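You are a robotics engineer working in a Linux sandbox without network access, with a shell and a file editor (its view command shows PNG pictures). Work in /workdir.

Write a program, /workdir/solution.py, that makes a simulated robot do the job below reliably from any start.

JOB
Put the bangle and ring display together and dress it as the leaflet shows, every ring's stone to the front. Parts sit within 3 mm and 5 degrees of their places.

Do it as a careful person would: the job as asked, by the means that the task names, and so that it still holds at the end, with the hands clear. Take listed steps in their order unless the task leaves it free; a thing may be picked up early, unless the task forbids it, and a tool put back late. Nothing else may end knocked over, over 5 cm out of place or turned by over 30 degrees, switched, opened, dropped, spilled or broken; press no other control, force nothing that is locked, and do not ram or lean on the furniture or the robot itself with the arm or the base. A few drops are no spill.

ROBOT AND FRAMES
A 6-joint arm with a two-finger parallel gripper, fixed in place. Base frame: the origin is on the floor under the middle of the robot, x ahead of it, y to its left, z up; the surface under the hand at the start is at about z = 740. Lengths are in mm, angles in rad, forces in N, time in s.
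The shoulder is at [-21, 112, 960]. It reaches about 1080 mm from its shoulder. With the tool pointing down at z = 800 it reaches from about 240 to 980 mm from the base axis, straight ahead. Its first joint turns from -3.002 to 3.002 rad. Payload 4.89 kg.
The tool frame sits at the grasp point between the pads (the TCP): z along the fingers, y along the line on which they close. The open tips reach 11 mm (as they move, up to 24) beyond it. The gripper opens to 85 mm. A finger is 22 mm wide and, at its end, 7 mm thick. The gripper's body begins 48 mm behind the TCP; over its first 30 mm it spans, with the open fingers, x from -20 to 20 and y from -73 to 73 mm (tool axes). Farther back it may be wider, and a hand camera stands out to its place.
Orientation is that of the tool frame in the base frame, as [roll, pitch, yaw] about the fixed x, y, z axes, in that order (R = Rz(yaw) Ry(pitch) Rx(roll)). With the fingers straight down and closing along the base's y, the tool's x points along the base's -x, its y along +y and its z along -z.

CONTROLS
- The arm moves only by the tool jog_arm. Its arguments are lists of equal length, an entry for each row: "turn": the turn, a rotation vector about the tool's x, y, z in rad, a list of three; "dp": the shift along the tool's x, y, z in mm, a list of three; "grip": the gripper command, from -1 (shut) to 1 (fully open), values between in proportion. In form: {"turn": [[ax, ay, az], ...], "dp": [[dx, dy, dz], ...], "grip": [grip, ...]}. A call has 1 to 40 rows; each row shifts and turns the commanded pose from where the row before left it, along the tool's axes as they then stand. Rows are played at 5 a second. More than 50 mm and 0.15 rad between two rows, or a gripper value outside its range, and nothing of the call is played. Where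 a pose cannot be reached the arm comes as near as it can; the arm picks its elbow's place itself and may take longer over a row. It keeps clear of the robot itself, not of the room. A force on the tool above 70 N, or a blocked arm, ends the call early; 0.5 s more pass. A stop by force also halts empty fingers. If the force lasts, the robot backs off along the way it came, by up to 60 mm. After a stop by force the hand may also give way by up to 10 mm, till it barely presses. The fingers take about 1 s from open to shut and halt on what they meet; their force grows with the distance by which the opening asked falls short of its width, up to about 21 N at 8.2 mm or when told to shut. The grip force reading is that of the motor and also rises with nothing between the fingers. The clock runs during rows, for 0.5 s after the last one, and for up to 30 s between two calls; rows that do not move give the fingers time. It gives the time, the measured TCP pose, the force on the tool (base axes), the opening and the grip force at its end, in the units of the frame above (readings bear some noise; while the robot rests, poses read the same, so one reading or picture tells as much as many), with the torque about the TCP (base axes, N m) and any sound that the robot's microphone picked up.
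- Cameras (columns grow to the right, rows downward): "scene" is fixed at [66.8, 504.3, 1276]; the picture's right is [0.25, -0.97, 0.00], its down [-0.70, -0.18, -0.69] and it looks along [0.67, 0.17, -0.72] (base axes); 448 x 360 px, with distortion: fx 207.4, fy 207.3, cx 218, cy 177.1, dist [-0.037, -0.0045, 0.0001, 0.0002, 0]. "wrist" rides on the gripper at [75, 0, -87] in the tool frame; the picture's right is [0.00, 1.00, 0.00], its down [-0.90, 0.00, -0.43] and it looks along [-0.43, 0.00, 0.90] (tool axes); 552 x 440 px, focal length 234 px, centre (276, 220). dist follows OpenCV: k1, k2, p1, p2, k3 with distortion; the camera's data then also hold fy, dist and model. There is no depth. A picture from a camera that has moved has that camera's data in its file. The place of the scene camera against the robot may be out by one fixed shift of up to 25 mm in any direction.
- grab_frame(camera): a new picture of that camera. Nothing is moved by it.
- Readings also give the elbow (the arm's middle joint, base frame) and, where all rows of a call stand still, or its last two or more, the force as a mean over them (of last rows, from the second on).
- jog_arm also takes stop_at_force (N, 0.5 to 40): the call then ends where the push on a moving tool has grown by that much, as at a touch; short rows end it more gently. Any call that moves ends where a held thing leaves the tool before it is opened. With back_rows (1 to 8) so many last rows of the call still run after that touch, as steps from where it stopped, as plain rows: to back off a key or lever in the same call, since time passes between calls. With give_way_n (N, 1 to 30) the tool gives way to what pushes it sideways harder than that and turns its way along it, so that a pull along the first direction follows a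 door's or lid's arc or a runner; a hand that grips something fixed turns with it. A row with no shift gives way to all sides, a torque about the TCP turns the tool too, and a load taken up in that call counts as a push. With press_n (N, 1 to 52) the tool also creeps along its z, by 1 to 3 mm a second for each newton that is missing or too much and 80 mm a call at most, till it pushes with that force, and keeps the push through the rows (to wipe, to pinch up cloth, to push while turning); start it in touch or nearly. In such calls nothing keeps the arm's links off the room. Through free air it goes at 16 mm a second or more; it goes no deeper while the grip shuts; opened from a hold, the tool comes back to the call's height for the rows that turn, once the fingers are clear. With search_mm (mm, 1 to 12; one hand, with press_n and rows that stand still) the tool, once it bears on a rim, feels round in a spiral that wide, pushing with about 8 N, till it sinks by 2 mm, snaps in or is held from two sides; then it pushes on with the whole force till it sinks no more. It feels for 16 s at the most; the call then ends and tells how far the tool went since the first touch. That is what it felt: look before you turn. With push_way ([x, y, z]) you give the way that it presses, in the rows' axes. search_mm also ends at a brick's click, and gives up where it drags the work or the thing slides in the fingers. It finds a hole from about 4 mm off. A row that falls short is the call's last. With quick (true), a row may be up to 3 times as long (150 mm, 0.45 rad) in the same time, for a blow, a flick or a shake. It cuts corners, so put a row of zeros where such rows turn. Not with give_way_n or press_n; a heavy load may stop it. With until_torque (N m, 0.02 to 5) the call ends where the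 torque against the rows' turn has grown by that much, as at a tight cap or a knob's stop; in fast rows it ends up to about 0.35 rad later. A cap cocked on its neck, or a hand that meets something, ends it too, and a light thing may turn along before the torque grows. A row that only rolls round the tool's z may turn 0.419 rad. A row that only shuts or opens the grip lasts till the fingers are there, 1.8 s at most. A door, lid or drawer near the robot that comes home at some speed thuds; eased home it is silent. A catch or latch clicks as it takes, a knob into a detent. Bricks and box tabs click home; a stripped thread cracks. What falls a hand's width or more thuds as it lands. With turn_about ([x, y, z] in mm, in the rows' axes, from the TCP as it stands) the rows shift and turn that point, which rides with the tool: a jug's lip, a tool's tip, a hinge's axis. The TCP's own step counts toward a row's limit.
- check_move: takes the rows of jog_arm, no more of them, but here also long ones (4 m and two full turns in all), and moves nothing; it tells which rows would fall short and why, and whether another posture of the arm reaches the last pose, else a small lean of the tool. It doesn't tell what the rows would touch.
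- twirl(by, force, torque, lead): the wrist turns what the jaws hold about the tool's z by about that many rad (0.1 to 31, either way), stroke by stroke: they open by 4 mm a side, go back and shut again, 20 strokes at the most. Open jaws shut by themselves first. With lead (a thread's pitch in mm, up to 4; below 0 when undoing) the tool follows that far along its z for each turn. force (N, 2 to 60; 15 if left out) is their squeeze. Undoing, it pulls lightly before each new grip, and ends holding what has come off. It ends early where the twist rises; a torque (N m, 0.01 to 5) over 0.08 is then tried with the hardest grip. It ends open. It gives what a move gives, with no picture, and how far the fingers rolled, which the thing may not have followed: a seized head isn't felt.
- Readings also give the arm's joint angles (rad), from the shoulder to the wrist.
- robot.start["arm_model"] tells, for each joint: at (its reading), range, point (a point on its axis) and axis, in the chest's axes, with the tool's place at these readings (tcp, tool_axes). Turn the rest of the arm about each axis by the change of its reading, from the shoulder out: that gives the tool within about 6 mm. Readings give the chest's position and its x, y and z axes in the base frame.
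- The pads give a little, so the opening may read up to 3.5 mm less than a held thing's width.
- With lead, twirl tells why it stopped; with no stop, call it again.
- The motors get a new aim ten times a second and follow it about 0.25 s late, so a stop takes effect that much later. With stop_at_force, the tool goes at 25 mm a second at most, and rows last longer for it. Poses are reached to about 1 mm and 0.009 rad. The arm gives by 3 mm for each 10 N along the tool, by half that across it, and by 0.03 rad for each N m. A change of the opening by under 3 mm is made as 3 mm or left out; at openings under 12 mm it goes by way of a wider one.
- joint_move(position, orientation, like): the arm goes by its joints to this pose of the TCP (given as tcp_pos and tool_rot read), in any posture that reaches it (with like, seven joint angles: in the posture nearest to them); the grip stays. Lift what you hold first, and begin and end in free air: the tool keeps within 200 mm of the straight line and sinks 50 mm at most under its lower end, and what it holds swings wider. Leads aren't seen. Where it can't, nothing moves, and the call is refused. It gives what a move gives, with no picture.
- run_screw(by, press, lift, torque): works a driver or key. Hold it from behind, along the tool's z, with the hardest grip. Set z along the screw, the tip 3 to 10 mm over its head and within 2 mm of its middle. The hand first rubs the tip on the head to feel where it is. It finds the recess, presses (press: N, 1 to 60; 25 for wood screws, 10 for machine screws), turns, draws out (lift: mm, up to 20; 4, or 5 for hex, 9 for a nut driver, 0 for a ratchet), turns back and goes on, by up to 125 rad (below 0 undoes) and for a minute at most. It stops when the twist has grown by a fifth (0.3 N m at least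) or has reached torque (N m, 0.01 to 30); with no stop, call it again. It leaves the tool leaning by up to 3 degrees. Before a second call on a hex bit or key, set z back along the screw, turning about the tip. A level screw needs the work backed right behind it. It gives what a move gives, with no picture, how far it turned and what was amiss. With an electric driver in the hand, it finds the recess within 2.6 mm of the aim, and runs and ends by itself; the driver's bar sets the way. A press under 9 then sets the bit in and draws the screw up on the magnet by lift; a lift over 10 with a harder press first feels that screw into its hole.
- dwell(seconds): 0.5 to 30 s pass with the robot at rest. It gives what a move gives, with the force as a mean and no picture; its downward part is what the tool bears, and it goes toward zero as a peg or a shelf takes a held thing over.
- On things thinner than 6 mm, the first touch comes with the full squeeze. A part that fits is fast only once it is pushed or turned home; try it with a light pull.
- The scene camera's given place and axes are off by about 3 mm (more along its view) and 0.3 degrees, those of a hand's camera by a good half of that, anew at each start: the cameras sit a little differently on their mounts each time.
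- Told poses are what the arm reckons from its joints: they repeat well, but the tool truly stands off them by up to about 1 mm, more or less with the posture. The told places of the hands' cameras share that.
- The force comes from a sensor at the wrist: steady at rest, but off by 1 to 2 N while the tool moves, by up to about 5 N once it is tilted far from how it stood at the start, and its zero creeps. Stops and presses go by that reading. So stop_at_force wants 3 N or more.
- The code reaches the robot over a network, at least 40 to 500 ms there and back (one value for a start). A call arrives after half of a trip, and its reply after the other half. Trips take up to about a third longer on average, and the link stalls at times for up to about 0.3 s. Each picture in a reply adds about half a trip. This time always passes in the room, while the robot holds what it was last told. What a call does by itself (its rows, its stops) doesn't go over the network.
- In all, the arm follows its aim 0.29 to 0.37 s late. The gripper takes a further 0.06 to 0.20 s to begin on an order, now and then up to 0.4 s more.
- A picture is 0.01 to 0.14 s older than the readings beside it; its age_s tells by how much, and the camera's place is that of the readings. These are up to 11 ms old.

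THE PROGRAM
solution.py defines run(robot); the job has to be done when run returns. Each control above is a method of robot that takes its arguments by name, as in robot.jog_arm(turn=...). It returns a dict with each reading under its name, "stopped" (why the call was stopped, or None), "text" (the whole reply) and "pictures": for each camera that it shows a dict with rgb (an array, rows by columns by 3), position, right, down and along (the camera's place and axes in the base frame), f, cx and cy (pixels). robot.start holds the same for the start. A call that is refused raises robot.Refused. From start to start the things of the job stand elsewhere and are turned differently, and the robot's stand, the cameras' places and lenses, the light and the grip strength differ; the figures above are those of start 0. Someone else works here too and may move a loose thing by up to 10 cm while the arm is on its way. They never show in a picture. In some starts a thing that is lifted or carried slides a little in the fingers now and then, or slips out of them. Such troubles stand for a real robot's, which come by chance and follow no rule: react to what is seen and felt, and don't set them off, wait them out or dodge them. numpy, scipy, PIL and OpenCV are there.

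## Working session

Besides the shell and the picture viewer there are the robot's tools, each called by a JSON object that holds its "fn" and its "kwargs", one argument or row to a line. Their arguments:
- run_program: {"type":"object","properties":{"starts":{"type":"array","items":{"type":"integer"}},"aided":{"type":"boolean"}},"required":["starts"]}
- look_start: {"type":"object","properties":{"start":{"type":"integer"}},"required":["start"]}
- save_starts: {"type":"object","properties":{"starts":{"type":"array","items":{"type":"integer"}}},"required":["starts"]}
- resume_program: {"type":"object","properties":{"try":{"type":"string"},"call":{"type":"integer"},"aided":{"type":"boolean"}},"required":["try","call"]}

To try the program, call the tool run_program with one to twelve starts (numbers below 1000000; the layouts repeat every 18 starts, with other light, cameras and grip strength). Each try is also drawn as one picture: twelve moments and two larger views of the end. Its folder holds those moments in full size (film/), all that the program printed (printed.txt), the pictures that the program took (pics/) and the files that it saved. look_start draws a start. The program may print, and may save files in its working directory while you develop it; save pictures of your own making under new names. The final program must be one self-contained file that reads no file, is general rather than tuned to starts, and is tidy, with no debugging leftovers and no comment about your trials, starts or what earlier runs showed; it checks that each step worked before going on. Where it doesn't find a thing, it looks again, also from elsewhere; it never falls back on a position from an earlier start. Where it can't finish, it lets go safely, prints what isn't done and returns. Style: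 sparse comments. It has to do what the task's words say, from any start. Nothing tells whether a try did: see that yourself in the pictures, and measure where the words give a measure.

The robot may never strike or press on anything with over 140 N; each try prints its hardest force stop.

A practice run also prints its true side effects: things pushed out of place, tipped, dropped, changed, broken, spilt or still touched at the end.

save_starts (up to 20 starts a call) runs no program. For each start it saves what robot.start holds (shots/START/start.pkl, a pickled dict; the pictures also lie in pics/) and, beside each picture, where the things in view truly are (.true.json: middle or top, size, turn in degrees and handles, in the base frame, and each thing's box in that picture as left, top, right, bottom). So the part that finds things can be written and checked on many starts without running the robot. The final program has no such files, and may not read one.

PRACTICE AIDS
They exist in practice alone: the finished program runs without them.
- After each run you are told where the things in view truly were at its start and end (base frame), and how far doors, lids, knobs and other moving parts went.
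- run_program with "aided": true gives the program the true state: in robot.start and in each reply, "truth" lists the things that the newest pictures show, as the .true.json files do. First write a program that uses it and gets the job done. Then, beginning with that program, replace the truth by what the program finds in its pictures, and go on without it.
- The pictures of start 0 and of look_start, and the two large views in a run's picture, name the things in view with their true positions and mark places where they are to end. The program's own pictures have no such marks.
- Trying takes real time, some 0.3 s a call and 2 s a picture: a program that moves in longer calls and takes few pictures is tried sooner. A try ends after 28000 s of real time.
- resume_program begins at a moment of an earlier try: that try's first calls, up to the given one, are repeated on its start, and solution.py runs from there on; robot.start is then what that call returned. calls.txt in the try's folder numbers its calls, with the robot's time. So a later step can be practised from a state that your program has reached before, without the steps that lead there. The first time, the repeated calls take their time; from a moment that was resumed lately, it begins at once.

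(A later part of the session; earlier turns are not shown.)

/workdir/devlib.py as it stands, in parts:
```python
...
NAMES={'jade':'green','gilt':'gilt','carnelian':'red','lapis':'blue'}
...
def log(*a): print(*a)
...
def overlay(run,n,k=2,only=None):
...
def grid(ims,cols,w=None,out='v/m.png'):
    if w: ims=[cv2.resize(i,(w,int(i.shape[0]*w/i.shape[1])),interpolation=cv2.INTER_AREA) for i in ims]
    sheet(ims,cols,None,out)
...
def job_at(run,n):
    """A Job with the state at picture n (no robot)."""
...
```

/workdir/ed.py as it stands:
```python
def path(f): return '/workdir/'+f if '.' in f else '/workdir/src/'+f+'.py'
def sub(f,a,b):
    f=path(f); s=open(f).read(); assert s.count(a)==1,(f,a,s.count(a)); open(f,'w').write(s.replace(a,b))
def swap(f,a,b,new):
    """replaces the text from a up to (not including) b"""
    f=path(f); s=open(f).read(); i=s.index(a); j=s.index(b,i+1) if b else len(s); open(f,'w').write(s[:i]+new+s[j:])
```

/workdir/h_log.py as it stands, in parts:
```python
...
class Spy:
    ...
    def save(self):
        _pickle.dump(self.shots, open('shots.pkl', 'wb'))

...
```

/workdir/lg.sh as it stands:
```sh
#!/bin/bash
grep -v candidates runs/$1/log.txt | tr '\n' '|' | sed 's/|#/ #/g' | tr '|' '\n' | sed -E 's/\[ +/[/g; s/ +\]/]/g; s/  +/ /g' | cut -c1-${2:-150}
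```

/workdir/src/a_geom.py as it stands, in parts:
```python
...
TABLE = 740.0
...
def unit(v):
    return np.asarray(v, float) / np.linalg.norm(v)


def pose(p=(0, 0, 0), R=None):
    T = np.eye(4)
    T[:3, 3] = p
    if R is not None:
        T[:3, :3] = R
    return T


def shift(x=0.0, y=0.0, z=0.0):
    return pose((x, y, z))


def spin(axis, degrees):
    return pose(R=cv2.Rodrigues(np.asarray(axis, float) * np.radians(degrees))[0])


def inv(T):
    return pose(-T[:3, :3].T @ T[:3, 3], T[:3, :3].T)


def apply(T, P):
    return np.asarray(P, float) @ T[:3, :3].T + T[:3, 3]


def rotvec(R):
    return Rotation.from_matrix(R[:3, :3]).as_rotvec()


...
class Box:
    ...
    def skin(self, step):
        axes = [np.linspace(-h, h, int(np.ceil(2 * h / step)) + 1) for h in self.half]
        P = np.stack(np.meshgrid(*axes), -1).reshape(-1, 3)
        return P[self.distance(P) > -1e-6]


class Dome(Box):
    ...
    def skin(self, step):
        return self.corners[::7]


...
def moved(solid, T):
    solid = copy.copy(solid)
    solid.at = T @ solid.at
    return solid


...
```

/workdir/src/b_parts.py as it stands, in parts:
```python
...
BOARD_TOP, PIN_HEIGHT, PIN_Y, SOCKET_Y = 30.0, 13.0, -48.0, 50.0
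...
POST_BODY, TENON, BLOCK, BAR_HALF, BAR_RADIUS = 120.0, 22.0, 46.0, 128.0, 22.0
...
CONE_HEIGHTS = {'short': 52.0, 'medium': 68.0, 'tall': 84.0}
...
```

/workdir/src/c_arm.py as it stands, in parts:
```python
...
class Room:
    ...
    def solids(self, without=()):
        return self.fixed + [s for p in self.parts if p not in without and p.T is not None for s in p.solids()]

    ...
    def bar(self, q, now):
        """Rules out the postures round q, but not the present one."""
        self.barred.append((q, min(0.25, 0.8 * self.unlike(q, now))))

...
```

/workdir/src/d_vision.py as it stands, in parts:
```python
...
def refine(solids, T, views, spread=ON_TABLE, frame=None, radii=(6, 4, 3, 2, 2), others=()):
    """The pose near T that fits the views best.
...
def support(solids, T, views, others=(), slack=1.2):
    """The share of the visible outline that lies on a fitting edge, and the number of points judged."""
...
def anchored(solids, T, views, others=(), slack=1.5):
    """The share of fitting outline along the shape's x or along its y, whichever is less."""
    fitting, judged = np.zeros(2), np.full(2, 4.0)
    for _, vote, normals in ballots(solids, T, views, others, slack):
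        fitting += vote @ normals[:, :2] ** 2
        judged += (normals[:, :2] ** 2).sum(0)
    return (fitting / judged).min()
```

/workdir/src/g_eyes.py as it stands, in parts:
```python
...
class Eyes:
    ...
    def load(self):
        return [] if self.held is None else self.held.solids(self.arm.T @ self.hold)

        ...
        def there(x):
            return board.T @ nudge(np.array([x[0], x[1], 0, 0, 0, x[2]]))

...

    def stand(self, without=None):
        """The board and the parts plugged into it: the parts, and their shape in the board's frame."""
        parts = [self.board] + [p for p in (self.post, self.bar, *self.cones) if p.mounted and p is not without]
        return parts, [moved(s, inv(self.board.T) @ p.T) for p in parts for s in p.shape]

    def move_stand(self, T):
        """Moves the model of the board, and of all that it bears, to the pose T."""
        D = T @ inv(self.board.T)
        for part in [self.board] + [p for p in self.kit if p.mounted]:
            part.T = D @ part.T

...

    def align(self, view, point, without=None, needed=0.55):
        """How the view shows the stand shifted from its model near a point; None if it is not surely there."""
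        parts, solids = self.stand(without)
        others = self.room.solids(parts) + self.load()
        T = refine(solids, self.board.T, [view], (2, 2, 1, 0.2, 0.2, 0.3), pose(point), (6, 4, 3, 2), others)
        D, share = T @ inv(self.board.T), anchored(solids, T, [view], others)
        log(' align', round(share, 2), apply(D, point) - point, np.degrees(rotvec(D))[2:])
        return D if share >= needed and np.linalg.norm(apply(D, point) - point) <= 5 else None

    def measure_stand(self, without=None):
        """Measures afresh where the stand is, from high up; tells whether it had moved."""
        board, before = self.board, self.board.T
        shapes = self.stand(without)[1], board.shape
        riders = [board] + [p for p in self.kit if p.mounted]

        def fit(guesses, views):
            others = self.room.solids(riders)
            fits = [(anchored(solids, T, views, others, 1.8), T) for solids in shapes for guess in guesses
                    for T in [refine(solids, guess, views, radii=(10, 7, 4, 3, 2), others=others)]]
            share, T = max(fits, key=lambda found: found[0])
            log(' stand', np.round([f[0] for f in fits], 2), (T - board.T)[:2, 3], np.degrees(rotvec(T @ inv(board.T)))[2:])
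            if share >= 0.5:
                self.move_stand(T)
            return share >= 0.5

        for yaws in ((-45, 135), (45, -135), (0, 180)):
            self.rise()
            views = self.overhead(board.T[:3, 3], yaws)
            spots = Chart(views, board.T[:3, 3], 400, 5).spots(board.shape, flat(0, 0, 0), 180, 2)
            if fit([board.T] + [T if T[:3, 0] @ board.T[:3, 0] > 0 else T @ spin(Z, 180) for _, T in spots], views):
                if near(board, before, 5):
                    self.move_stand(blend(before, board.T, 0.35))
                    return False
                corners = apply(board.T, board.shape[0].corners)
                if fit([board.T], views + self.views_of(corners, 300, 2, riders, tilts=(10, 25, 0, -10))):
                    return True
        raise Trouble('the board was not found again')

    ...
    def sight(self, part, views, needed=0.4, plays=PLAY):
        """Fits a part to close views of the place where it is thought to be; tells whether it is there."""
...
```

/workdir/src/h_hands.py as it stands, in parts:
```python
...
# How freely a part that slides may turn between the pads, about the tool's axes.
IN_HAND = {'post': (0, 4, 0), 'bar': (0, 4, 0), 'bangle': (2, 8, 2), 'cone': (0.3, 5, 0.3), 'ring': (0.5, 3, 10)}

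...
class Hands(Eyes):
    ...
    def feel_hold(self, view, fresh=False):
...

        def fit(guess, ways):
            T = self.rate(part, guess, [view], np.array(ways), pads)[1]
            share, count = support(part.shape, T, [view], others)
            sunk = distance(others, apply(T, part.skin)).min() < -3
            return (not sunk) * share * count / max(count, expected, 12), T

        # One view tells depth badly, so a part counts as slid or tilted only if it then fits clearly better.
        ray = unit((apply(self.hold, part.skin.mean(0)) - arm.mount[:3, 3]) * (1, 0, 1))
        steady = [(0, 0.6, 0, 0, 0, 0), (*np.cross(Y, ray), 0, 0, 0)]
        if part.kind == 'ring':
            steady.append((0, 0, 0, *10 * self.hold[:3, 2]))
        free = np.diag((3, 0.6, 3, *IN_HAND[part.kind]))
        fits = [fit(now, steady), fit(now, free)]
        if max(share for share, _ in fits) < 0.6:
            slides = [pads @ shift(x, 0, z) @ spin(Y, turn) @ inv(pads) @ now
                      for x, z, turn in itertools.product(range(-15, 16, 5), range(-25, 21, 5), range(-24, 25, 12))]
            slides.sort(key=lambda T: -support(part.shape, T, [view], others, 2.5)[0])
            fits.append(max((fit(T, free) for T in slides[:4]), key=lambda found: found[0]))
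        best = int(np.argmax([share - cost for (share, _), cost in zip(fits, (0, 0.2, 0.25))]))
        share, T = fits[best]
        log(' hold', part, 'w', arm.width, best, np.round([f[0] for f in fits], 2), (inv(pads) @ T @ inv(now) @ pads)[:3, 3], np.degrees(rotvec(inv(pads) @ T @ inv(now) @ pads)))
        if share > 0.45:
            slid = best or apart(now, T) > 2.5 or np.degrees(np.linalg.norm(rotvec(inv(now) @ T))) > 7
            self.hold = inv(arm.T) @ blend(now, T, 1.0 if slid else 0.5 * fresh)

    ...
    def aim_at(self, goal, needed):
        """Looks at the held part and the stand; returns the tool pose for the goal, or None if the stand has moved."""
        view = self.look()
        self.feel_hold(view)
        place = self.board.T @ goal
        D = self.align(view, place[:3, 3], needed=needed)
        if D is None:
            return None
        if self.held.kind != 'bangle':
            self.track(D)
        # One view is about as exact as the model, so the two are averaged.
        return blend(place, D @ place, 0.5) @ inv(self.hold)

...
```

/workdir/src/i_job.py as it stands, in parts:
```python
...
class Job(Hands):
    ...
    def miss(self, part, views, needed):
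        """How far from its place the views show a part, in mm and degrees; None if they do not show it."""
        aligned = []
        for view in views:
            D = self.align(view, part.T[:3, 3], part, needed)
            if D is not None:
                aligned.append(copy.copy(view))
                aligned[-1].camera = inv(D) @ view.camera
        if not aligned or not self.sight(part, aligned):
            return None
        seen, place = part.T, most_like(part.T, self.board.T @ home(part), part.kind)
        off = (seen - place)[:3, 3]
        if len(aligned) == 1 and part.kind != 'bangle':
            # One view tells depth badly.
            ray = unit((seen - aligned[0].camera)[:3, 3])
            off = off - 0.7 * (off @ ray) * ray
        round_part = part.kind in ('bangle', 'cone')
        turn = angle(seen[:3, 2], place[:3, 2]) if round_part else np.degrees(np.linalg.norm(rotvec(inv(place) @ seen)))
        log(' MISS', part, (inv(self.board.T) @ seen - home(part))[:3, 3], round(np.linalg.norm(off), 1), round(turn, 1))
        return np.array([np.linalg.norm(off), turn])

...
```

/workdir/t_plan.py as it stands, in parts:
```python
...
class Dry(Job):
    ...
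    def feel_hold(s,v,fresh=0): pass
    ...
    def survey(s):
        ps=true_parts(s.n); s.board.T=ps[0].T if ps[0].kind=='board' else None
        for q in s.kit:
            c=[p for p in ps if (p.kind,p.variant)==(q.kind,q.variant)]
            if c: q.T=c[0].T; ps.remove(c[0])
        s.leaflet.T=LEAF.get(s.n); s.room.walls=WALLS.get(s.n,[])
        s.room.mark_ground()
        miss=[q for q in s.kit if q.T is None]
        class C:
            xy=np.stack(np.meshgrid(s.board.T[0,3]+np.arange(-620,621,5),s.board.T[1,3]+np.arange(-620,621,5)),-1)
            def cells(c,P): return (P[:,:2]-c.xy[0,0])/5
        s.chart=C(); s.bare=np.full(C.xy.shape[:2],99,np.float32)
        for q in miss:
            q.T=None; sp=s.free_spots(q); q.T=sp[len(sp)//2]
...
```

```bash
cd /workdir && ./lg.sh 021_start9 130 | grep -n -E "align|stand|pick|MISS|TRUE|FIND|TROUBLE|sight" | cut -c1-120 | sed -n 14,75p
```

```text
27: stand [0.91 0.91] [0.08 -0.14] [-0.04] #75
30: align 0.49 [2.06 0.3 -1.39] [0.27]
35: align 0.89 [-0.46 -4.54 -1.27] [-1.39]
36: TRUE post [4.23 -2.82 0.] -2.3 0 #88 #90
37: stand [0.91 0.91 0.03 0.91 0.91 0.03] [-0.34 -4.77] [-1.72] #92 #94
38: stand [0.9 0.9] [-0.05 0.05] [-0.14] #96 #98
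39: align 0.93 [-1.52 0.42 -0.73] [0.13]
40: align 0.81 [-1.02 0.18 -0.32] [0.07]
41: sight post 0.62 [1.06 0.33 -0.98] [0.05 -0.01 -0.46]
42: MISS post [0.4 1.04 -0.98] 1.5 0.5
43: TRUE post [-0.76 0.53 0.] -0.4 0
44:pick bar 23.3 tilt 0 0 #102
45: sight bar 0.88 [0.38 0.42 0.] [0. 0. 0.] #104
46: sight bar 0.85 [0.11 0.15 0.] [0. 0. -0.05]
52: align 0.84 [0.52 1.3 -0.1] [0.21]
56: align 0.91 [-1.71 1.38 -1.26] [0.15]
57: sight bar 0.92 [0.2 0.05 0.95] [-0.13 0.07 -0.23]
58: MISS bar [0.09 0.19 0.95] 0.8 0.3
59: TRUE bar [-0.76 0.53 0.] 0.6 0
60:pick gilt bangle 23.5 tilt 45 45 #123
61: sight gilt bangle 0.67 [1.22 1.89 0.] [0. 0. -0.] #125
62: sight gilt bangle 0.53 [-0.32 0.33 0.] [0. 0. -0.]
68: align 0.66 [1.18 -1.24 -1.53] [0.27]
71: align 0.51 [-3.11 2.49 -2.48] [0.19]
72: TRUE gilt bangle [-57.02 -0.11 -3.5] 94.6 93 #143 #145
73: stand [0.65 0.65 0.13 0.64 0.64 0.04] [-0.15 0.99] [0.12] #147 #149
74: align 0.83 [-4.52 2.77 -1.53] [0.34]
75: align 0.52 [-3.34 2.57 -2.63] [0.2]
76: TRUE gilt bangle [-57.02 -0.11 -3.5] 94.6 93
77:TROUBLE gilt bangle the gilt bangle is not seen on the stand
78:FIND gilt bangle [234.72 644.27 902.5] #151 #153 #155
79: sight gilt bangle 0.56 [0.15 -1.38 -0.05] [0.58 0.42 -0.92] #157
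80: align 0.87 [-4.38 3.04 -1.21] [0.33]
81: TRUE gilt bangle [-57.02 -0.11 -3.5] 94.6 93 #160 #162
82: stand [0.69 0.68 0.14 0.64 0.63 0.04] [-0.4 1.03] [0.22] #164 #166
83: align 0.89 [-4.78 3.14 -1.31] [0.37]
84: align 0.43 [-2.38 1.93 -1.95] [0.2]
85: sight gilt bangle 0.72 [1.05 -0.52 -0.03] [-0.48 -0.43 -0.87]
86: MISS gilt bangle [-54.33 -0.53 0.32] 54.3 2.8
87: TRUE gilt bangle [-57.02 -0.11 -3.5] 94.6 93
88:pick gilt bangle 11.7 tilt 15 15 #169
89: sight gilt bangle 0.54 [-2.53 4.93 -0.5] [0.29 0.22 -0.18]
90:pick gilt bangle 12.0 tilt 2 0 #173
91: sight gilt bangle 0.57 [-0.13 -1.15 -0.42] [-0.64 -0.52 -0.34] #175
92: sight gilt bangle 0.54 [-0.23 -0.04 -0.55] [-0.75 -0.59 0.09]
98: align 0.9 [-1.34 0.96 0.26] [0.16]
99: sight gilt bangle 0.73 [2.55 -3.21 0.08] [-0.3 -0.23 -0.28]
100: MISS gilt bangle [4.1 0. 0.08] 4.1 0.5
101: TRUE gilt bangle [3.42 0.47 0.5] 90.6 90
102:pick gilt bangle 11.7 tilt 0 0 #191
103: sight gilt bangle 0.83 [-0.31 1.32 0.09] [0.78 0.61 -0.13] #193
104: sight gilt bangle 0.81 [-0.02 -0.11 -0.] [0.02 0.01 0.39]
110: align 0.92 [-1.4 1.05 0.25] [0.23]
111: sight gilt bangle 0.72 [0.44 -0.62 0.1] [-0.52 -0.41 -0.67]
112: MISS gilt bangle [0.75 -0.04 0.1] 0.8 0.9
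113: TRUE gilt bangle [-0.8 -0.02 0.5] 90.6 90
114:pick red bangle 23.0 tilt 45 47 #209
115: sight red bangle 0.8 [-0.82 2.23 0.] [0. 0. -0.] #211
116: sight red bangle 0.56 [0.4 -0.2 0.] [0. 0. -0.]
122: align 0.56 [-0.54 1.14 -0.25] [0.16]
125: align 0.91 [-0.06 1.07 -0.52] [0.13]
126: sight red bangle 0.8 [-0.58 -0.21 -0.1] [-0.1 -0.08 -0.62]
```

```bash
cd /workdir && grep -h calibrate runs/02[01]*/log.txt runs/019*/log.txt | tr -s ' '; ./lg.sh 021_start9 130 | grep -E "align|TRUE|TROUBLE" | cut -c1-90 | sed -n '30,42p'; cat > t_tmp.py <<'EOF'
from devlib import *
grid([overlay('021_start9',n,2) for n in (157,166)],2,900)
EOF
python t_tmp.py
```

```text
calibrate [-0.61 0.59 0.03 1.04 0.73 -0.24 0.4 0.09 0.09] [ 0.57 -0.84 0.81]
calibrate [-0.01 -0.12 -1.65 1.25 2.35 2.87 0.17 0.19 0.4 ] [ 1.28 -2.2 -0.51]
calibrate [ 0.7 0.52 -1.24 -0.24 3.18 -0.67 -0.23 0.19 -0.12] [0.3 1.31 1.53]
calibrate [ 0.31 -0.12 -0.08 -0.34 1.6 1.38 0.25 0. 0.06] [ 0.75 -1.65 0.28]
calibrate [-0.99 0.08 1. -3.07 1.17 -0.91 -0.02 -0.13 0.04] [-0.94 -0.04 0.16]
calibrate [-0.43 0.1 -0.17 -0.82 2.37 -1.51 0.31 0.04 0.11] [ 0.85 -1.25 0.66]
calibrate [-0.28 -0.01 -1.51 0.86 1.66 2.73 0.08 0.29 0.25] [ 1.35 -1.68 -0.36]
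calibrate [ 0.45 1.07 -0.01 1.22 1.19 -0.85 0.45 -0.05 -0.01] [-0.08 -0.71 0.81]
calibrate [-0. 0.3 -0.19 -0.15 2.77 1.48 0.01 -0.08 0.16] [-0.53 -1.22 0.37]
calibrate [-0.52 -0.23 -0.62 1.61 1.67 3.38 0.24 0.11 0.1 ] [-0.02 0.45 0.22]
calibrate [-0.49 -0.04 -0.22 -0.58 2.34 -1.33 0.32 0. 0.12] [ 0.7 -1.22 0.5 ]
calibrate [-0.86 0.05 -0.19 1.4 0.67 -0.36 0.39 0.04 0.09] [ 0.34 -0.78 0.92]
calibrate [ 0.25 0.17 -0.16 0.77 1.67 2.88 0.38 0. -0.06] [ 0.13 -0.47 0.7 ]
calibrate [ 0. -0.48 0.05 0.06 1.75 -3.11 -0.26 0.11 -0.05] [ 0.55 -0.22 -0.01]
 align 0.88 [-0.7 0.86 0.1] [0.1]
 TRUE red bangle [-0.73 1.07 0.5] -90.4 90
 align 0.7 [0.41 -1.1 -0.9] [0.36]
 align 0.8 [-3.88 3.31 -1.08] [0.15]
 TRUE green bangle [-9.02 -0.24 -2.5] -99.4 91 #267 #269
 align 0.76 [-4.2 2.5 -1.23] [0.3]
 align 0.73 [-3.8 3.25 -0.94] [0.14]
 TRUE green bangle [-9.02 -0.24 -2.5] -99.4 91
TROUBLE green bangle the green bangle is not seen on the stand
 align 0.78 [-4.08 2.4 -1.46] [0.26]
 TRUE green bangle [-9.02 -0.24 -2.5] -99.4 91 #284 #286
 align 0.83 [-4.1 2.42 -1.28] [0.29]
 align 0.84 [-3.71 3.38 -1.08] [0.16]
```

View /workdir/v/m.png

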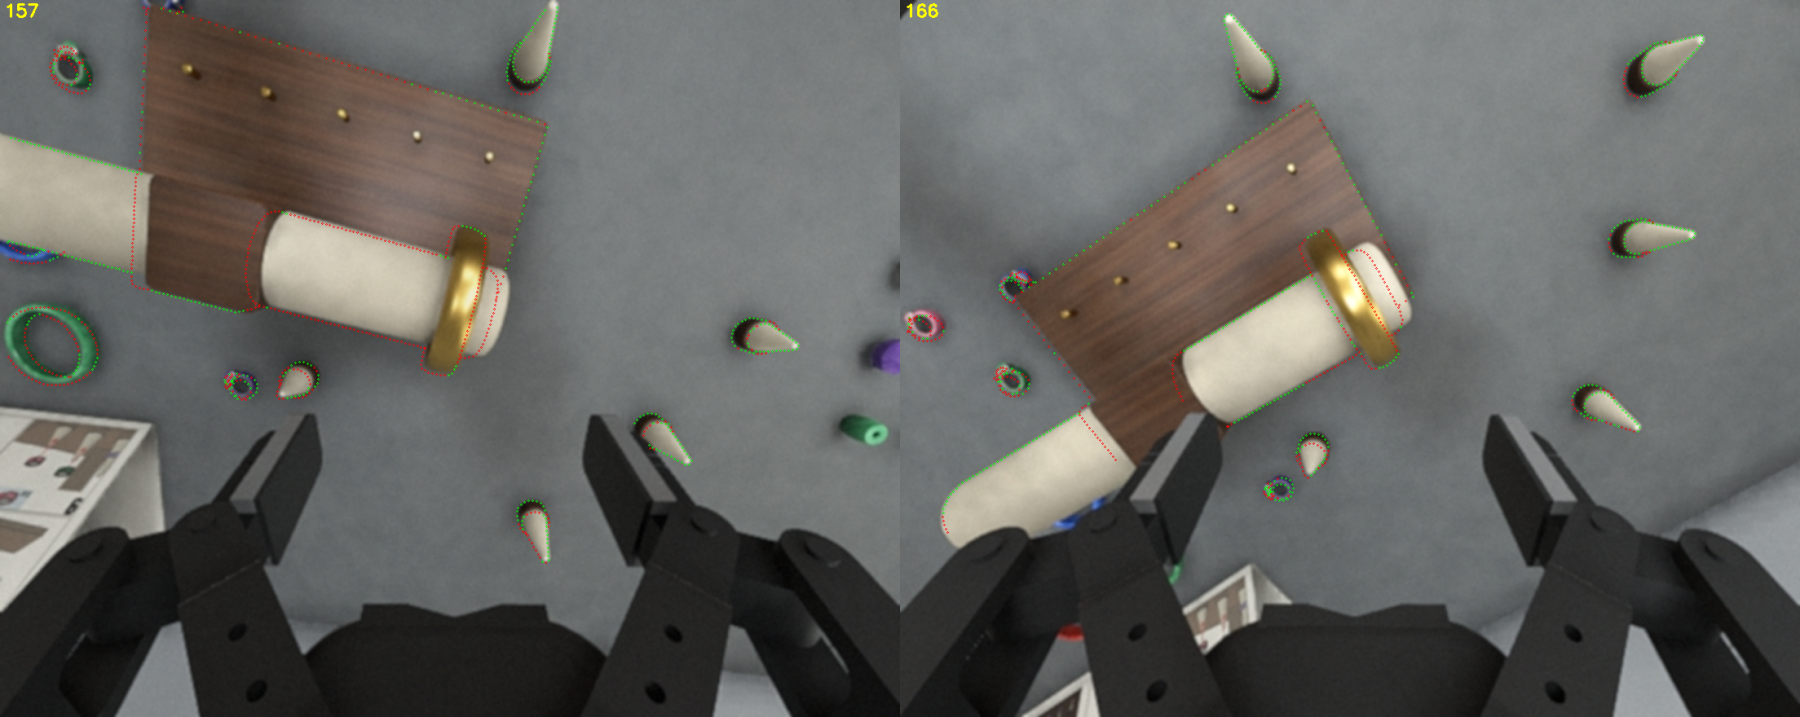

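```bash
cd /workdir && grep -h FINAL runs/019*/log.txt runs/02*/log.txt | sed 's/shc.*//' | cut -c7-220; cat > t_bar.py <<'EOF'
"""Bangle position along the bar: whole stand against bar only."""
from devlib import *
import devlib,sys
devlib.log=lambda *a:None
NM={v:k for k,v in NAMES.items()}; E=[]
def cases(run):
    n=None
    for l in open(f'runs/{run}/log.txt'):
        if l[0]=='#': n=int(l[1:])
        if l.startswith(' TRUE') and 'bangle' in l: yield n,l.split()[1]
for run in sys.argv[1:]:
    out=[]; seen=set()
    for n,c in list(cases(run))[:16]:
        J,v,r=job_at(run,n); p=J.bangles[c]; tr={t['name']:t for t in r['truth']}
        if 'bangle bar' not in tr or p.T is None: continue
        true=(np.array(tr[NM[c]+' bangle']['centre'])-tr['bangle bar']['centre'])@J.board.T[:3,0]; res=[]; T0=p.T
        for mode in range(3):
            p.T=T0; point=p.T[:3,3]
            if mode==0: parts,solids=J.stand(p); spread=(2,2,1,.2,.2,.3); radii=(6,4,3,2)
            else: parts=[J.bar]; solids=[moved(s,inv(J.board.T)@J.bar.T) for s in J.bar.shape]; spread=[(4,3,2,.2,1.2,.6),(4,3,1,.2,.5,.4)][mode-1]; radii=(10,6,4,3,2)
            oth=J.room.solids(parts); T=refine(solids,J.board.T,[v],spread,pose(point,J.board.T[:3,:3]),radii,oth); D=T@inv(J.board.T); sh=anchored(solids,T,[v],oth)
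            w=copy.copy(v); w.camera=inv(D)@v.camera
            ok=J.sight(p,[w]); res+=[(inv(J.board.T)@p.T)[0,3]-true if ok else np.nan,sh]
        E.append(res+[abs(true)])
    print(run,len(E),flush=True)
E=np.array(E); np.save('bar_e.npy',E); np.set_printoptions(precision=2,suppress=True)
for m in range(3): e=E[:,2*m]; print(m,'rms %.2f max %.2f nan %d'%(np.sqrt(np.nanmean(e**2)),np.nanmax(abs(e)),np.isnan(e).sum()),'share',np.percentile(E[:,2*m+1],(0,5,25,50)), 'p90 %.2f'%np.nanpercentile(abs(e),90))
EOF
python t_bar.py 021_start9 021_start11 021_start15 021_start16 021_start17 020_start1 020_start6 020_start8 020_start14 019_start4 019_start5 | tail -3
```

```text
board [ 0.06 -1.08] pop(-0.7 0.2 0.0 y0 t0) bab(-0.7 0.2 0.0 y0 t0) gib(407.6 0.9 -155.5 y23 t0) reb(271.3 128.2 -155.5 y-3 t0) grb(286.5 107.0 -155.5 y-5 t0) blb(123.6 -17.5 -155.5 y8 t0) 
board [ 2.97 -0.52] pop(0.6 -0.4 0.0 y0 t0) bab(0.6 -0.4 0.0 y0 t0) gib(0.8 0.5 -0.5 y0 t90) reb(1.2 -0.7 -0.5 y0 t90) grb(3.4 -0.2 -0.5 y0 t90) blb(1.5 -0.2 0.5 y-1 t90) 
board [-0.99 -0.16] pop(0.2 0.2 0.0 y0 t0) bab(-0.6 -0.4 0.0 y0 t0) gib(-0.4 -0.2 -0.5 y0 t90) reb(0.1 0.1 0.5 y1 t90) grb(-0.7 -1.2 -0.5 y1 t90) blb(-1.9 0.7 0.5 y1 t90) 
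board [ 0.11 -1.2 ] pop(-0.7 0.2 0.0 y0 t0) bab(0.0 -0.5 0.0 y0 t0) gib(-0.4 0.2 -0.5 y-1 t90) reb(-0.3 -0.5 0.5 y-1 t90) grb(1.5 0.2 0.5 y-1 t90) blb(0.6 -0.5 0.5 y0 t90) 
board [-3.79  0.36] pop(0.1 -0.3 0.0 y0 t0) bab(0.9 0.3 0.0 y0 t0) gib(1.6 0.0 -0.5 y0 t90) reb(0.8 -0.1 0.5 y0 t90) grb(2.1 0.9 0.5 y-1 t90) blb(0.3 -1.0 0.5 y1 t90) 
board [-0.09 -1.05] pop(0.0 0.1 0.0 y0 t0) bab(0.0 0.1 0.0 y0 t0) gib(-0.5 0.2 0.5 y0 t90) reb(0.6 -0.0 0.5 y0 t90) grb(0.0 0.6 0.5 y0 t90) blb(0.5 -1.3 0.5 y0 t90) 
board [ 1.69 -1.17] pop(0.0 -0.5 0.0 y1 t0) bab(-0.7 0.2 0.0 y1 t0) gib(-0.4 -1.2 -0.5 y1 t90) reb(0.4 0.2 0.5 y2 t90) grb(0.8 -1.9 0.5 y1 t90) blb(-0.8 0.9 0.5 y0 t90) 
board [0.47 1.42] pop(-0.2 0.2 0.0 y1 t0) bab(-0.2 0.2 0.0 y0 t0) gib(-0.6 -0.0 0.5 y0 t90) reb(-1.1 0.4 -0.5 y0 t90) grb(-1.5 -0.8 0.5 y0 t90) blb(-1.7 1.2 0.5 y0 t90) 
board [-0.7  -0.48] pop(0.4 0.2 0.0 y-1 t0) bab(0.4 0.2 0.0 y-1 t0) gib(-0.1 0.5 0.5 y0 t90) reb(0.2 -0.7 -0.5 y-1 t90) grb(-0.3 1.1 0.5 y-1 t90) blb(0.4 -1.3 0.5 y-1 t90) 
board [-2.7  -0.37] pop(0.2 1.1 0.0 y0 t0) bab(0.2 1.1 0.0 y0 t0) gib(-0.5 0.9 -0.5 y0 t90) reb(0.8 -0.1 0.5 y0 t90) grb(1.4 1.7 0.5 y0 t90) blb(1.0 -0.4 -0.5 y0 t90) 
board [ 1.2  -1.26] pop(0.0 -0.5 0.0 y0 t0) bab(0.7 0.2 0.0 y0 t0) gib(-0.4 0.2 -0.5 y0 t90) reb(1.2 -0.5 0.5 y-1 t90) grb(0.8 0.9 -0.5 y-1 t90) blb(0.6 -0.5 -0.5 y0 t90) 
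board [0.12 0.54] pop(-0.3 0.3 0.0 y1 t0) bab(-1.3 0.6 0.0 y0 t0) gib(-1.7 0.5 -0.5 y0 t90) reb(-1.8 1.0 -0.5 y0 t90) grb(-2.0 -0.9 -0.5 y1 t90) blb(-1.8 1.4 0.5 y1 t90) 
board [ 1.25 -2.1 ] pop(0.0 0.0 0.0 y1 t0) bab(0.0 0.0 0.0 y1 t0) gib(1.0 -1.0 -0.5 y1 t90) reb(1.0 0.0 0.5 y1 t90) grb(0.0 -2.0 -0.5 y0 t90) blb(0.0 1.0 0.5 y1 t90) 
board [ 0.63 -0.64] pop(-1.0 -0.3 0.0 y0 t1) bab(-2.4 -0.5 0.0 y0 t2) gib(-1.8 0.3 -0.5 y2 t92) reb(-2.3 -0.5 2.5 y-2 t88) grb(-7.8 0.1 -2.5 y-10 t91) blb(167.9 40.4 -155.5 y29 t0) 
0 rms 0.61 max 1.71 nan 0 share [0.43 0.72 0.79 0.83] p90 0.97
1 rms 0.57 max 1.28 nan 0 share [0.65 0.75 0.81 0.85] p90 0.90
2 rms 0.60 max 1.33 nan 0 share [0.65 0.75 0.81 0.83] p90 0.99
```

```bash
cd /workdir && cat > e5.py <<'EOF'
from ed import *
swap('g_eyes',"    def stand(","    def move_stand(",'''    def stand(self, without=None):
        """The board and the parts plugged into it."""
        return [self.board] + [p for p in (self.post, self.bar, *self.cones) if p.mounted and p is not without]

    def joined(self, parts):
        """The parts as one shape in the board's frame."""
        return [moved(s, inv(self.board.T) @ p.T) for p in parts for s in p.shape]

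''')
swap('g_eyes',"    def align(","    def measure_stand(",'''    def align(self, view, point, parts, needed):
        """How the view shows these parts of the stand shifted near a point; None if they are not surely there."""
        solids, others = self.joined(parts), self.room.solids(parts) + self.load()
        # Under an uneven load the bar leans a little.
        spread = (2, 2, 1, 0.2, 0.2, 0.3) if self.board in parts else (4, 3, 2, 0.2, 1.2, 0.6)
        T = refine(solids, self.board.T, [view], spread, pose(point, self.board.T[:3, :3]), (8, 6, 4, 3, 2), others)
        D, share = T @ inv(self.board.T), anchored(solids, T, [view], others)
        log(' align', round(share, 2), apply(D, point) - point, np.degrees(rotvec(D))[2:])
        return D if share >= needed and np.linalg.norm(apply(D, point) - point) <= 3.5 + 0.8 * spread[0] + (point[2] - TABLE) / 100 else None

''')
sub('g_eyes',"        return D if share >= needed and np.linalg.norm(apply(D, point) - point) <= 3.5 + 0.8 * spread[0] + (point[2] - TABLE) / 100 else None",
"        limit = 8 if point[2] > TABLE + BOARD_TOP + POST_BODY else 5\n        return D if share >= needed and np.linalg.norm(apply(D, point) - point) <= limit else None")
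sub('g_eyes',"shapes = self.stand(without)[1], board.shape","shapes = self.joined(self.stand(without)), board.shape")
sub('h_hands',"self.align(view, place[:3, 3], needed=needed)","self.align(view, place[:3, 3], self.stand(), needed)")
sub('i_job','''        aligned = []
        for view in views:
            D = self.align(view, part.T[:3, 3], part, needed)
''','''        aligned, bearers = [], [self.bar] if part.kind == 'bangle' else self.stand(part)
        for view in views:
            D = self.align(view, part.T[:3, 3], bearers, needed)
''')
EOF
PYTHONPATH=. python e5.py && grep -n -E "candidates (med|tall|short)|FIND|sight medium cone|pick .* cone" runs/021_start11/log.txt | sed -E 's/\(\[ */[/g; s/ +/ /g; s/np.float32//g' | cut -c1-260 | head -30
```

```text
5: candidates medium cone [(0.87, [645., 687.]), 'tall'), (0.87, [192., 805.]), 'medium'), (0.84, [457., 634.]), 'short'), (0.79, [562., 679.]), 'short'), (0.74, [135., 759.]), 'short'), (0.73, [648., 689.]), 'tall'), (0.42, [307., 800.]), 'short'), (0.37, [63
31: candidates medium cone [(1.06, [643., 690.]), 'tall'), (1.0, [564., 683.]), 'short'), (0.99, [456., 630.]), 'medium'), (0.98, [191., 802.]), 'short'), (0.88, [134., 758.]), 'short'), (0.43, [305., 793.]), 'medium'), (0.35, [370., 951.]), 'tall'), (0.35, [3
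236:FIND green bangle [352.88 458.87 902.5 ]
254:FIND green bangle [355.17 457.95 902.01]
274:FIND green bangle [355.4 458.09 902.03]
353:pick short cone 23.6 tilt 28 28
376:pick medium cone 22.9 tilt 28 28
378: sight medium cone 0.81 [-1.23 0.85 0. ] [ 0. 0. -0.]
380: sight medium cone 0.86 [ 0.39 -0.34 0. ] [ 0. 0. -0.]
396: sight medium cone 0.88 [0.37 0.67 1.82] [-0.48 0.1 0. ]
399:pick tall cone 23.1 tilt 28 28
422:FIND medium cone None
425: candidates medium cone [(1.38, [140., 752.]), 'short'), (1.38, [129., 762.]), 'short'), (1.17, [140., 752.]), 'tall'), (0.57, [118., 732.]), 'short'), (0.56, [162., 774.]), 'short'), (0.54, [106., 771.]), 'short'), (0.53, [108., 775.]), 'short'), (0.48, [
428: candidates medium cone [(1.13, [135., 758.]), 'short'), (1.01, [137., 745.]), 'short'), (0.99, [138., 745.]), 'short'), (0.58, [168., 758.]), 'medium'), (0.56, [108., 771.]), 'short'), (0.56, [121., 778.]), 'short'), (0.53, [164., 760.]), 'short'), (0.53,
430: sight medium cone 0.13 [2.22 6.53 0. ] [-2.43 0.06 10.29]
434: candidates medium cone [(1.05, [143., 748.]), 'short'), (0.99, [135., 759.]), 'short'), (0.95, [142., 748.]), 'short'), (0.57, [164., 764.]), 'short'), (0.54, [109., 741.]), 'medium'), (0.54, [133., 789.]), 'short'), (0.52, [118., 733.]), 'short'), (0.49,
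437: candidates medium cone [(1.02, [133., 760.]), 'short'), (0.94, [144., 769.]), 'short'), (0.84, [152., 774.]), 'short'), (0.61, [118., 787.]), 'short'), (0.59, [149., 739.]), 'short'), (0.56, [105., 764.]), 'medium'), (0.55, [153., 742.]), 'medium'), (0.53
439: sight medium cone 0.08 [1.37 1.32 0. ] [-1.57 0.46 -6.73]
442: candidates medium cone [(0.42, [425., 571.]), 'tall'), (0.42, [463., 540.]), 'tall'), (0.37, [388., 604.]), 'short'), (0.34, [436., 563.]), 'short'), (0.29, [307., 503.]), 'short'), (0.28, [465., 536.]), 'short'), (0.26, [354., 540.]), 'short'), (0.24, [3
445: candidates medium cone [(0.55, [291., 603.]), 'short'), (0.35, [455., 553.]), 'short'), (0.26, [344., 568.]), 'tall'), (0.26, [299., 511.]), 'tall'), (0.24, [389., 512.]), 'short'), (0.24, [342., 568.]), 'tall')]
448: candidates medium cone [(1.19, [132., 761.]), 'short'), (1.15, [126., 747.]), 'short'), (0.7, [130., 740.]), 'medium'), (0.57, [108., 741.]), 'short'), (0.55, [157., 754.]), 'short'), (0.51, [111., 781.]), 'short'), (0.48, [52., 909.]), 'short'), (0.45, [
450: sight medium cone 0.28 [4.36 5.44 0. ] [-0.27 2.81 11.75]
453: candidates medium cone [(1.35, [133., 768.]), 'short'), (1.15, [134., 752.]), 'tall'), (0.85, [135., 749.]), 'short'), (0.58, [205., 259.]), 'medium'), (0.52, [263., 202.]), 'medium'), (0.34, [122., 752.]), 'medium'), (0.34, [261., 206.]), 'short'), (0.31
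455: sight medium cone 0.05 [-1.87 -6.18 0. ] [ 0. 0. -12.15]
458: candidates medium cone [(0.67, [330., 137.]), 'tall'), (0.67, [414., 46.]), 'short'), (0.57, [391., 75.]), 'medium'), (0.43, [434., 516.]), 'short'), (0.37, [309., -57.]), 'tall'), (0.37, [445., 525.]), 'short'), (0.36, [307., -35.]), 'short'), (0.3, [324
460: sight medium cone 0.02 [-1.47 -0.79 0. ] [-0. 0. -3.27]
463: candidates medium cone [(0.36, [629., 183.]), 'short'), (0.35, [212., 0.]), 'tall'), (0.35, [312., 477.]), 'short'), (0.33, [173., 315.]), 'short'), (0.33, [306., 459.]), 'tall'), (0.31, [386., 81.]), 'short'), (0.3, [294., 488.]), 'medium'), (0.29, [187.
465:FIND medium cone None
468: candidates medium cone [(1.4, [129., 762.]), 'short'), (1.37, [140., 753.]), 'short'), (0.87, [142., 748.]), 'short'), (0.54, [110., 775.]), 'short'), (0.54, [146., 761.]), 'tall'), (0.54, [119., 786.]), 'medium'), (0.52, [107., 744.]), 'short'), (0.47, [
471: candidates medium cone [(1.13, [135., 758.]), 'short'), (0.98, [137., 746.]), 'short'), (0.91, [137., 741.]), 'short'), (0.58, [166., 751.]), 'short'), (0.57, [160., 763.]), 'short'), (0.55, [107., 768.]), 'medium'), (0.54, [109., 741.]), 'medium'), (0.53
```

```bash
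cd /workdir && cat > t_hold.py <<'EOF'
"""Replays feel_hold on recorded pictures: error of the hold before and after."""
from devlib import *
import devlib,sys
NM={v:k for k,v in NAMES.items()}
np.set_printoptions(precision=1,suppress=True,linewidth=200)
LAST=[]
devlib.log=lambda *a:LAST.append(a)
def cases(run,kind):
    n=None
    for l in open(f'runs/{run}/log.txt'):
        if l[0]=='#': n=int(l[1:])
        if l.startswith(' HELD') and kind in l: yield n
def test(kind,runs,verbose=True):
    E=[]
    for run in runs:
        for n in cases(run,kind):
            J,v,r=job_at(run,n); p=J.held
            if p is None: continue
            name=NM[p.variant]+' bangle' if kind=='bangle' else {'bar':'bangle bar','post':'square post'}.get(kind) or p.variant+(' ring cone' if kind=='cone' else ' enamel ring')
            mid=np.array({'cone':(0,0,CONE_HEIGHTS.get(p.variant,0)/2),'ring':(0,-3.9,0)}.get(kind,(0,0,0)),float)
            c=[apply(inv(J.arm.T),t['centre']) for t in r['truth'] if t['name']==name]
            if not c: continue
            c=min(c,key=np.linalg.norm)
            nominal=inv(J.grasp.shut)
            if kind!='ring': J.hold=nominal
            before=c-apply(J.hold,mid); h=J.hold
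            J.feel_hold(v); after=c-apply(J.hold,mid); a=LAST[-1]
            turn=np.degrees(np.linalg.norm(rotvec(inv(h)@J.hold)))
            E.append((np.linalg.norm(before),np.linalg.norm(after),a[4],a[5][0],turn))
            if verbose and (a[4] or E[-1][0]>3.5): print(run,n,p,'fit',a[4],np.round(a[5]*100).astype(int),'before',before,'after',after,'turn %.0f'%turn)
    E=np.array(E); print(kind,len(E),'rms before %.2f after %.2f max after %.1f; slid %d; steady share p10 %.2f median %.2f'%(*np.sqrt((E[:,:2]**2).mean(0)),E[:,1].max(),(E[:,2]>0).sum(),*np.percentile(E[:,3],(10,50))))
RUNS='021_start9 021_start11 021_start15 021_start16 021_start17 020_start1 020_start6 020_start8 020_start14 019_start4 019_start5'.split()
if __name__=='__main__': test(sys.argv[1],RUNS,len(sys.argv)<3)
EOF
python t_hold.py bangle
```

```text
021_start9 180 gilt bangle fit 1 [50 73] before [-2.2  0.2  4. ] after [-1.  -0.3  1.6] turn 0
021_start9 256 green bangle fit 1 [50 73] before [-0.6  0.5  0.4] after [-2.5  0.2  1.4] turn 6
021_start11 208 green bangle fit 1 [42 65] before [-1.7  1.5  0.6] after [-4.9  0.9  4. ] turn 5
021_start15 136 gilt bangle fit 0 [71 78] before [-3.1  0.   3.4] after [-3.1  0.   3.4] turn 0
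021_start15 293 blue bangle fit 1 [51 71] before [ 0.3 -0.5 -0.1] after [-1.4 -0.1  1.4] turn 5
021_start16 140 red bangle fit 1 [34 65] before [-0.3  0.3 -0.2] after [-4.8 -0.   3.7] turn 6
021_start16 142 red bangle fit 1 [44 68] before [ 0.4  0.  -1. ] after [-4.1  0.3  2.7] turn 5
021_start16 219 blue bangle fit 1 [33 69] before [1.  0.  0.3] after [-3.8  0.3  3.6] turn 6
021_start16 221 blue bangle fit 1 [29 71] before [0.9 0.6 0.3] after [-3.7  0.9  3.7] turn 5
021_start17 140 gilt bangle fit 1 [54 76] before [-0.4  0.4  3.7] after [1.1 0.2 1.3] turn 5
021_start17 296 blue bangle fit 1 [53 74] before [ 2.2 -0.8 -0.2] after [-1.4 -1.5  1.9] turn 4
020_start1 158 red bangle fit 1 [53 75] before [0.5 0.5 1. ] after [-0.6  0.1 -1.1] turn 8
020_start1 225 green bangle fit 1 [69 91] before [-0.4 -0.1  2. ] after [ 0.1  0.2 -0.4] turn 0
020_start1 243 green bangle fit 1 [56 81] before [-0.9  0.3  2.4] after [0.2 0.4 0.2] turn 0
020_start1 297 green bangle fit 1 [58 80] before [-0.3  0.2  1.7] after [ 0.5  0.6 -0.5] turn 1
020_start6 161 red bangle fit 1 [47 69] before [-0.8 -0.2 -0.4] after [-3.  -0.9  0.8] turn 5
020_start8 121 red bangle fit 1 [55 80] before [ 0.9 -0.3  1.4] after [-1.7  0.1  2.3] turn 4
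020_start8 203 blue bangle fit 1 [56 83] before [0.7 0.4 1.2] after [-1.5  0.5  2.4] turn 5
020_start8 281 green bangle fit 1 [53 86] before [ 0.7 -0.4  0.6] after [-1.8 -0.3  2.2] turn 6
020_start14 235 green bangle fit 1 [55 80] before [ 0.9 -0.   1.4] after [-1.4 -0.9  3.2] turn 5
019_start4 229 green bangle fit 1 [56 77] before [ 2.1 -0.7  2.3] after [ 0.5 -1.4 -0.6] turn 7
019_start4 267 blue bangle fit 0 [62 79] before [ 2.8 -0.7  2.1] after [ 2.8 -0.7  2.1] turn 0
019_start4 270 blue bangle fit 1 [51 71] before [-0.8 -0.3  2.1] after [-4.  -1.2  3.5] turn 4
019_start5 200 green bangle fit 0 [62 79] before [-5.7  0.3  3.8] after [-5.7  0.3  3.8] turn 0
019_start5 240 blue bangle fit 1 [47 76] before [ 0.3 -0.1 -0.6] after [-2.5 -1.1  3.4] turn 6
bangle 159 rms before 1.94 after 2.22 max after 6.8; slid 22; steady share p10 0.51 median 0.65
```

```bash
cd /workdir && cat > e6.py <<'EOF'
from ed import *
sub('h_hands',"'bangle': (2, 8, 2), ","")
swap('h_hands',"        ray = unit((apply(self.hold","        best = int(np.argmax",'''        across = np.cross(Y, unit((apply(self.hold, part.skin.mean(0)) - arm.mount[:3, 3]) * (1, 0, 1)))
        steady = [(0, 0.6, 0, 0, 0, 0), (*across, 0, 0, 0)]
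        if part.kind == 'ring':
            steady.append((0, 0, 0, *10 * self.hold[:3, 2]))
        fits = [fit(now, steady)]
        if part.kind == 'bangle':
            fits += [fit(pose(pads[:3, :3] @ across * step) @ now, steady) for step in (-6, 6)]
        else:
            free = np.diag((3, 0.6, 3, *IN_HAND[part.kind]))
            fits.append(fit(now, free))
            if max(share for share, _ in fits) < 0.6:
                slides = [pads @ shift(x, 0, z) @ spin(Y, turn) @ inv(pads) @ now
                          for x, z, turn in itertools.product(range(-15, 16, 5), range(-25, 21, 5), range(-24, 25, 12))]
                slides.sort(key=lambda T: -support(part.shape, T, [view], others, 2.5)[0])
                fits.append(max((fit(T, free) for T in slides[:4]), key=lambda found: found[0]))
''')
EOF
PYTHONPATH=. python e6.py && (python t_hold.py bangle & python t_hold.py cone > /tmp/c.txt; wait; cat /tmp/c.txt); (python t_hold.py bar & python t_hold.py post > /tmp/c.txt; wait; cat /tmp/c.txt)
```

```text
021_start9 180 gilt bangle fit 0 [50  5 34] before [-2.2  0.2  4. ] after [-2.2  0.2  4. ] turn 0
021_start15 136 gilt bangle fit 0 [71  7 69] before [-3.1  0.   3.4] after [-3.1  0.   3.4] turn 0
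021_start17 140 gilt bangle fit 0 [54 59 41] before [-0.4  0.4  3.7] after [-0.4  0.4  3.7] turn 0
019_start4 267 blue bangle fit 0 [62 50 62] before [ 2.8 -0.7  2.1] after [ 2.8 -0.7  2.1] turn 0
019_start5 200 green bangle fit 0 [62 60 44] before [-5.7  0.3  3.8] after [-5.7  0.3  3.8] turn 0
bangle 159 rms before 1.94 after 1.92 max after 6.8; slid 0; steady share p10 0.51 median 0.65
021_start17 56 medium cone fit 1 [29 57 59] before [1.3 0.4 1.9] after [ 2.4  0.7 -1.1] turn 2
021_start17 335 short cone fit 2 [24 33 50] before [-0.4 -1.1  0.5] after [ 11.3  -1.2 -21.1] turn 11
020_start6 452 medium cone fit 0 [50 48 53] before [-260.9   72.7 -109.9] after [-260.9   72.7 -109.9] turn 0
020_start6 454 medium cone fit 1 [45 77] before [152.   28.4 142.2] after [153.9  27.2 146.4] turn 7
020_start6 461 medium cone fit 2 [48 44 93] before [161.7  28.5 119.8] after [168.1  27.1 125.9] turn 24
020_start6 464 medium cone fit 2 [48 45 94] before [162.   28.5 119.3] after [168.4  27.  125.5] turn 24
020_start6 466 medium cone fit 0 [34 46 47] before [ 407.2 -339.3   99. ] after [ 407.2 -339.3   99. ] turn 0
020_start14 373 tall cone fit 1 [67 89] before [1.6 0.  1.8] after [ 2.2 -0.1  0.9] turn 1
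cone 105 rms before 69.22 after 69.86 max after 539.2; slid 6; steady share p10 0.48 median 0.74
021_start9 111 bar fit 1 [50 98] before [-2.4  0.1 -0.1] after [ 0.3 -0.6 -1.4] turn 0
021_start15 97 bar fit 1 [31 60 60] before [1.4 0.2 0.2] after [ 2.4  0.5 -1.8] turn 0
021_start16 80 bar fit 1 [48 99] before [-2.2 -0.1  0.8] after [ 0.3  0.2 -0.7] turn 1
019_start4 93 bar fit 1 [43 85] before [-1.7 -0.9  0.6] after [-1.1 -2.  -1. ] turn 1
019_start4 95 bar fit 1 [57 89] before [-0.5  0.3  0. ] after [ 0.  -0.2 -2.3] turn 1
019_start5 77 bar fit 1 [61 94] before [-0.5  0.4  2.8] after [-0.3  0.3 -0.5] turn 0
019_start5 83 bar fit 1 [62 97] before [-0.7  0.1  2.8] after [-0.6  0.2 -0.6] turn 0
019_start5 85 bar fit 1 [61 95] before [-0.5  0.3  3.6] after [-0.3  0.2  0.3] turn 0
bar 32 rms before 1.76 after 1.56 max after 3.0; slid 8; steady share p10 0.51 median 0.82
post 23 rms before 1.59 after 1.59 max after 3.3; slid 0; steady share p10 0.68 median 0.87
```

```bash
cd /workdir && cat > t_tmp.py <<'EOF'
from devlib import *
ims=[]
for run,n in (('021_start17',335),('021_start17',56),('021_start15',97),('021_start17',98)):
    im=overlay(run,n,3); ims.append(im[250:1150,330:1330])
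grid(ims,2,700)
EOF
python t_tmp.py; grep -A2 "^#335" runs/021_start17/log.txt; grep calibrate runs/021_start17/log.txt runs/021_start15/log.txt
```

```text
#335
 hold short cone w 31.0 0 [0.21 0.32 0.46] [ 0.88 -0.76  0.67] [-0. -0.  0.]
 HELD short cone [-0.24 -1.19  0.32] [-0.43 -1.06  0.53] 0
runs/021_start17/log.txt:calibrate [-0.52 -0.23 -0.62  1.61  1.67  3.38  0.24  0.11  0.1 ] [-0.02  0.45  0.22]
runs/021_start15/log.txt:calibrate [ 0.45  1.07 -0.01  1.22  1.19 -0.85  0.45 -0.05 -0.01] [-0.08 -0.71  0.81]
```

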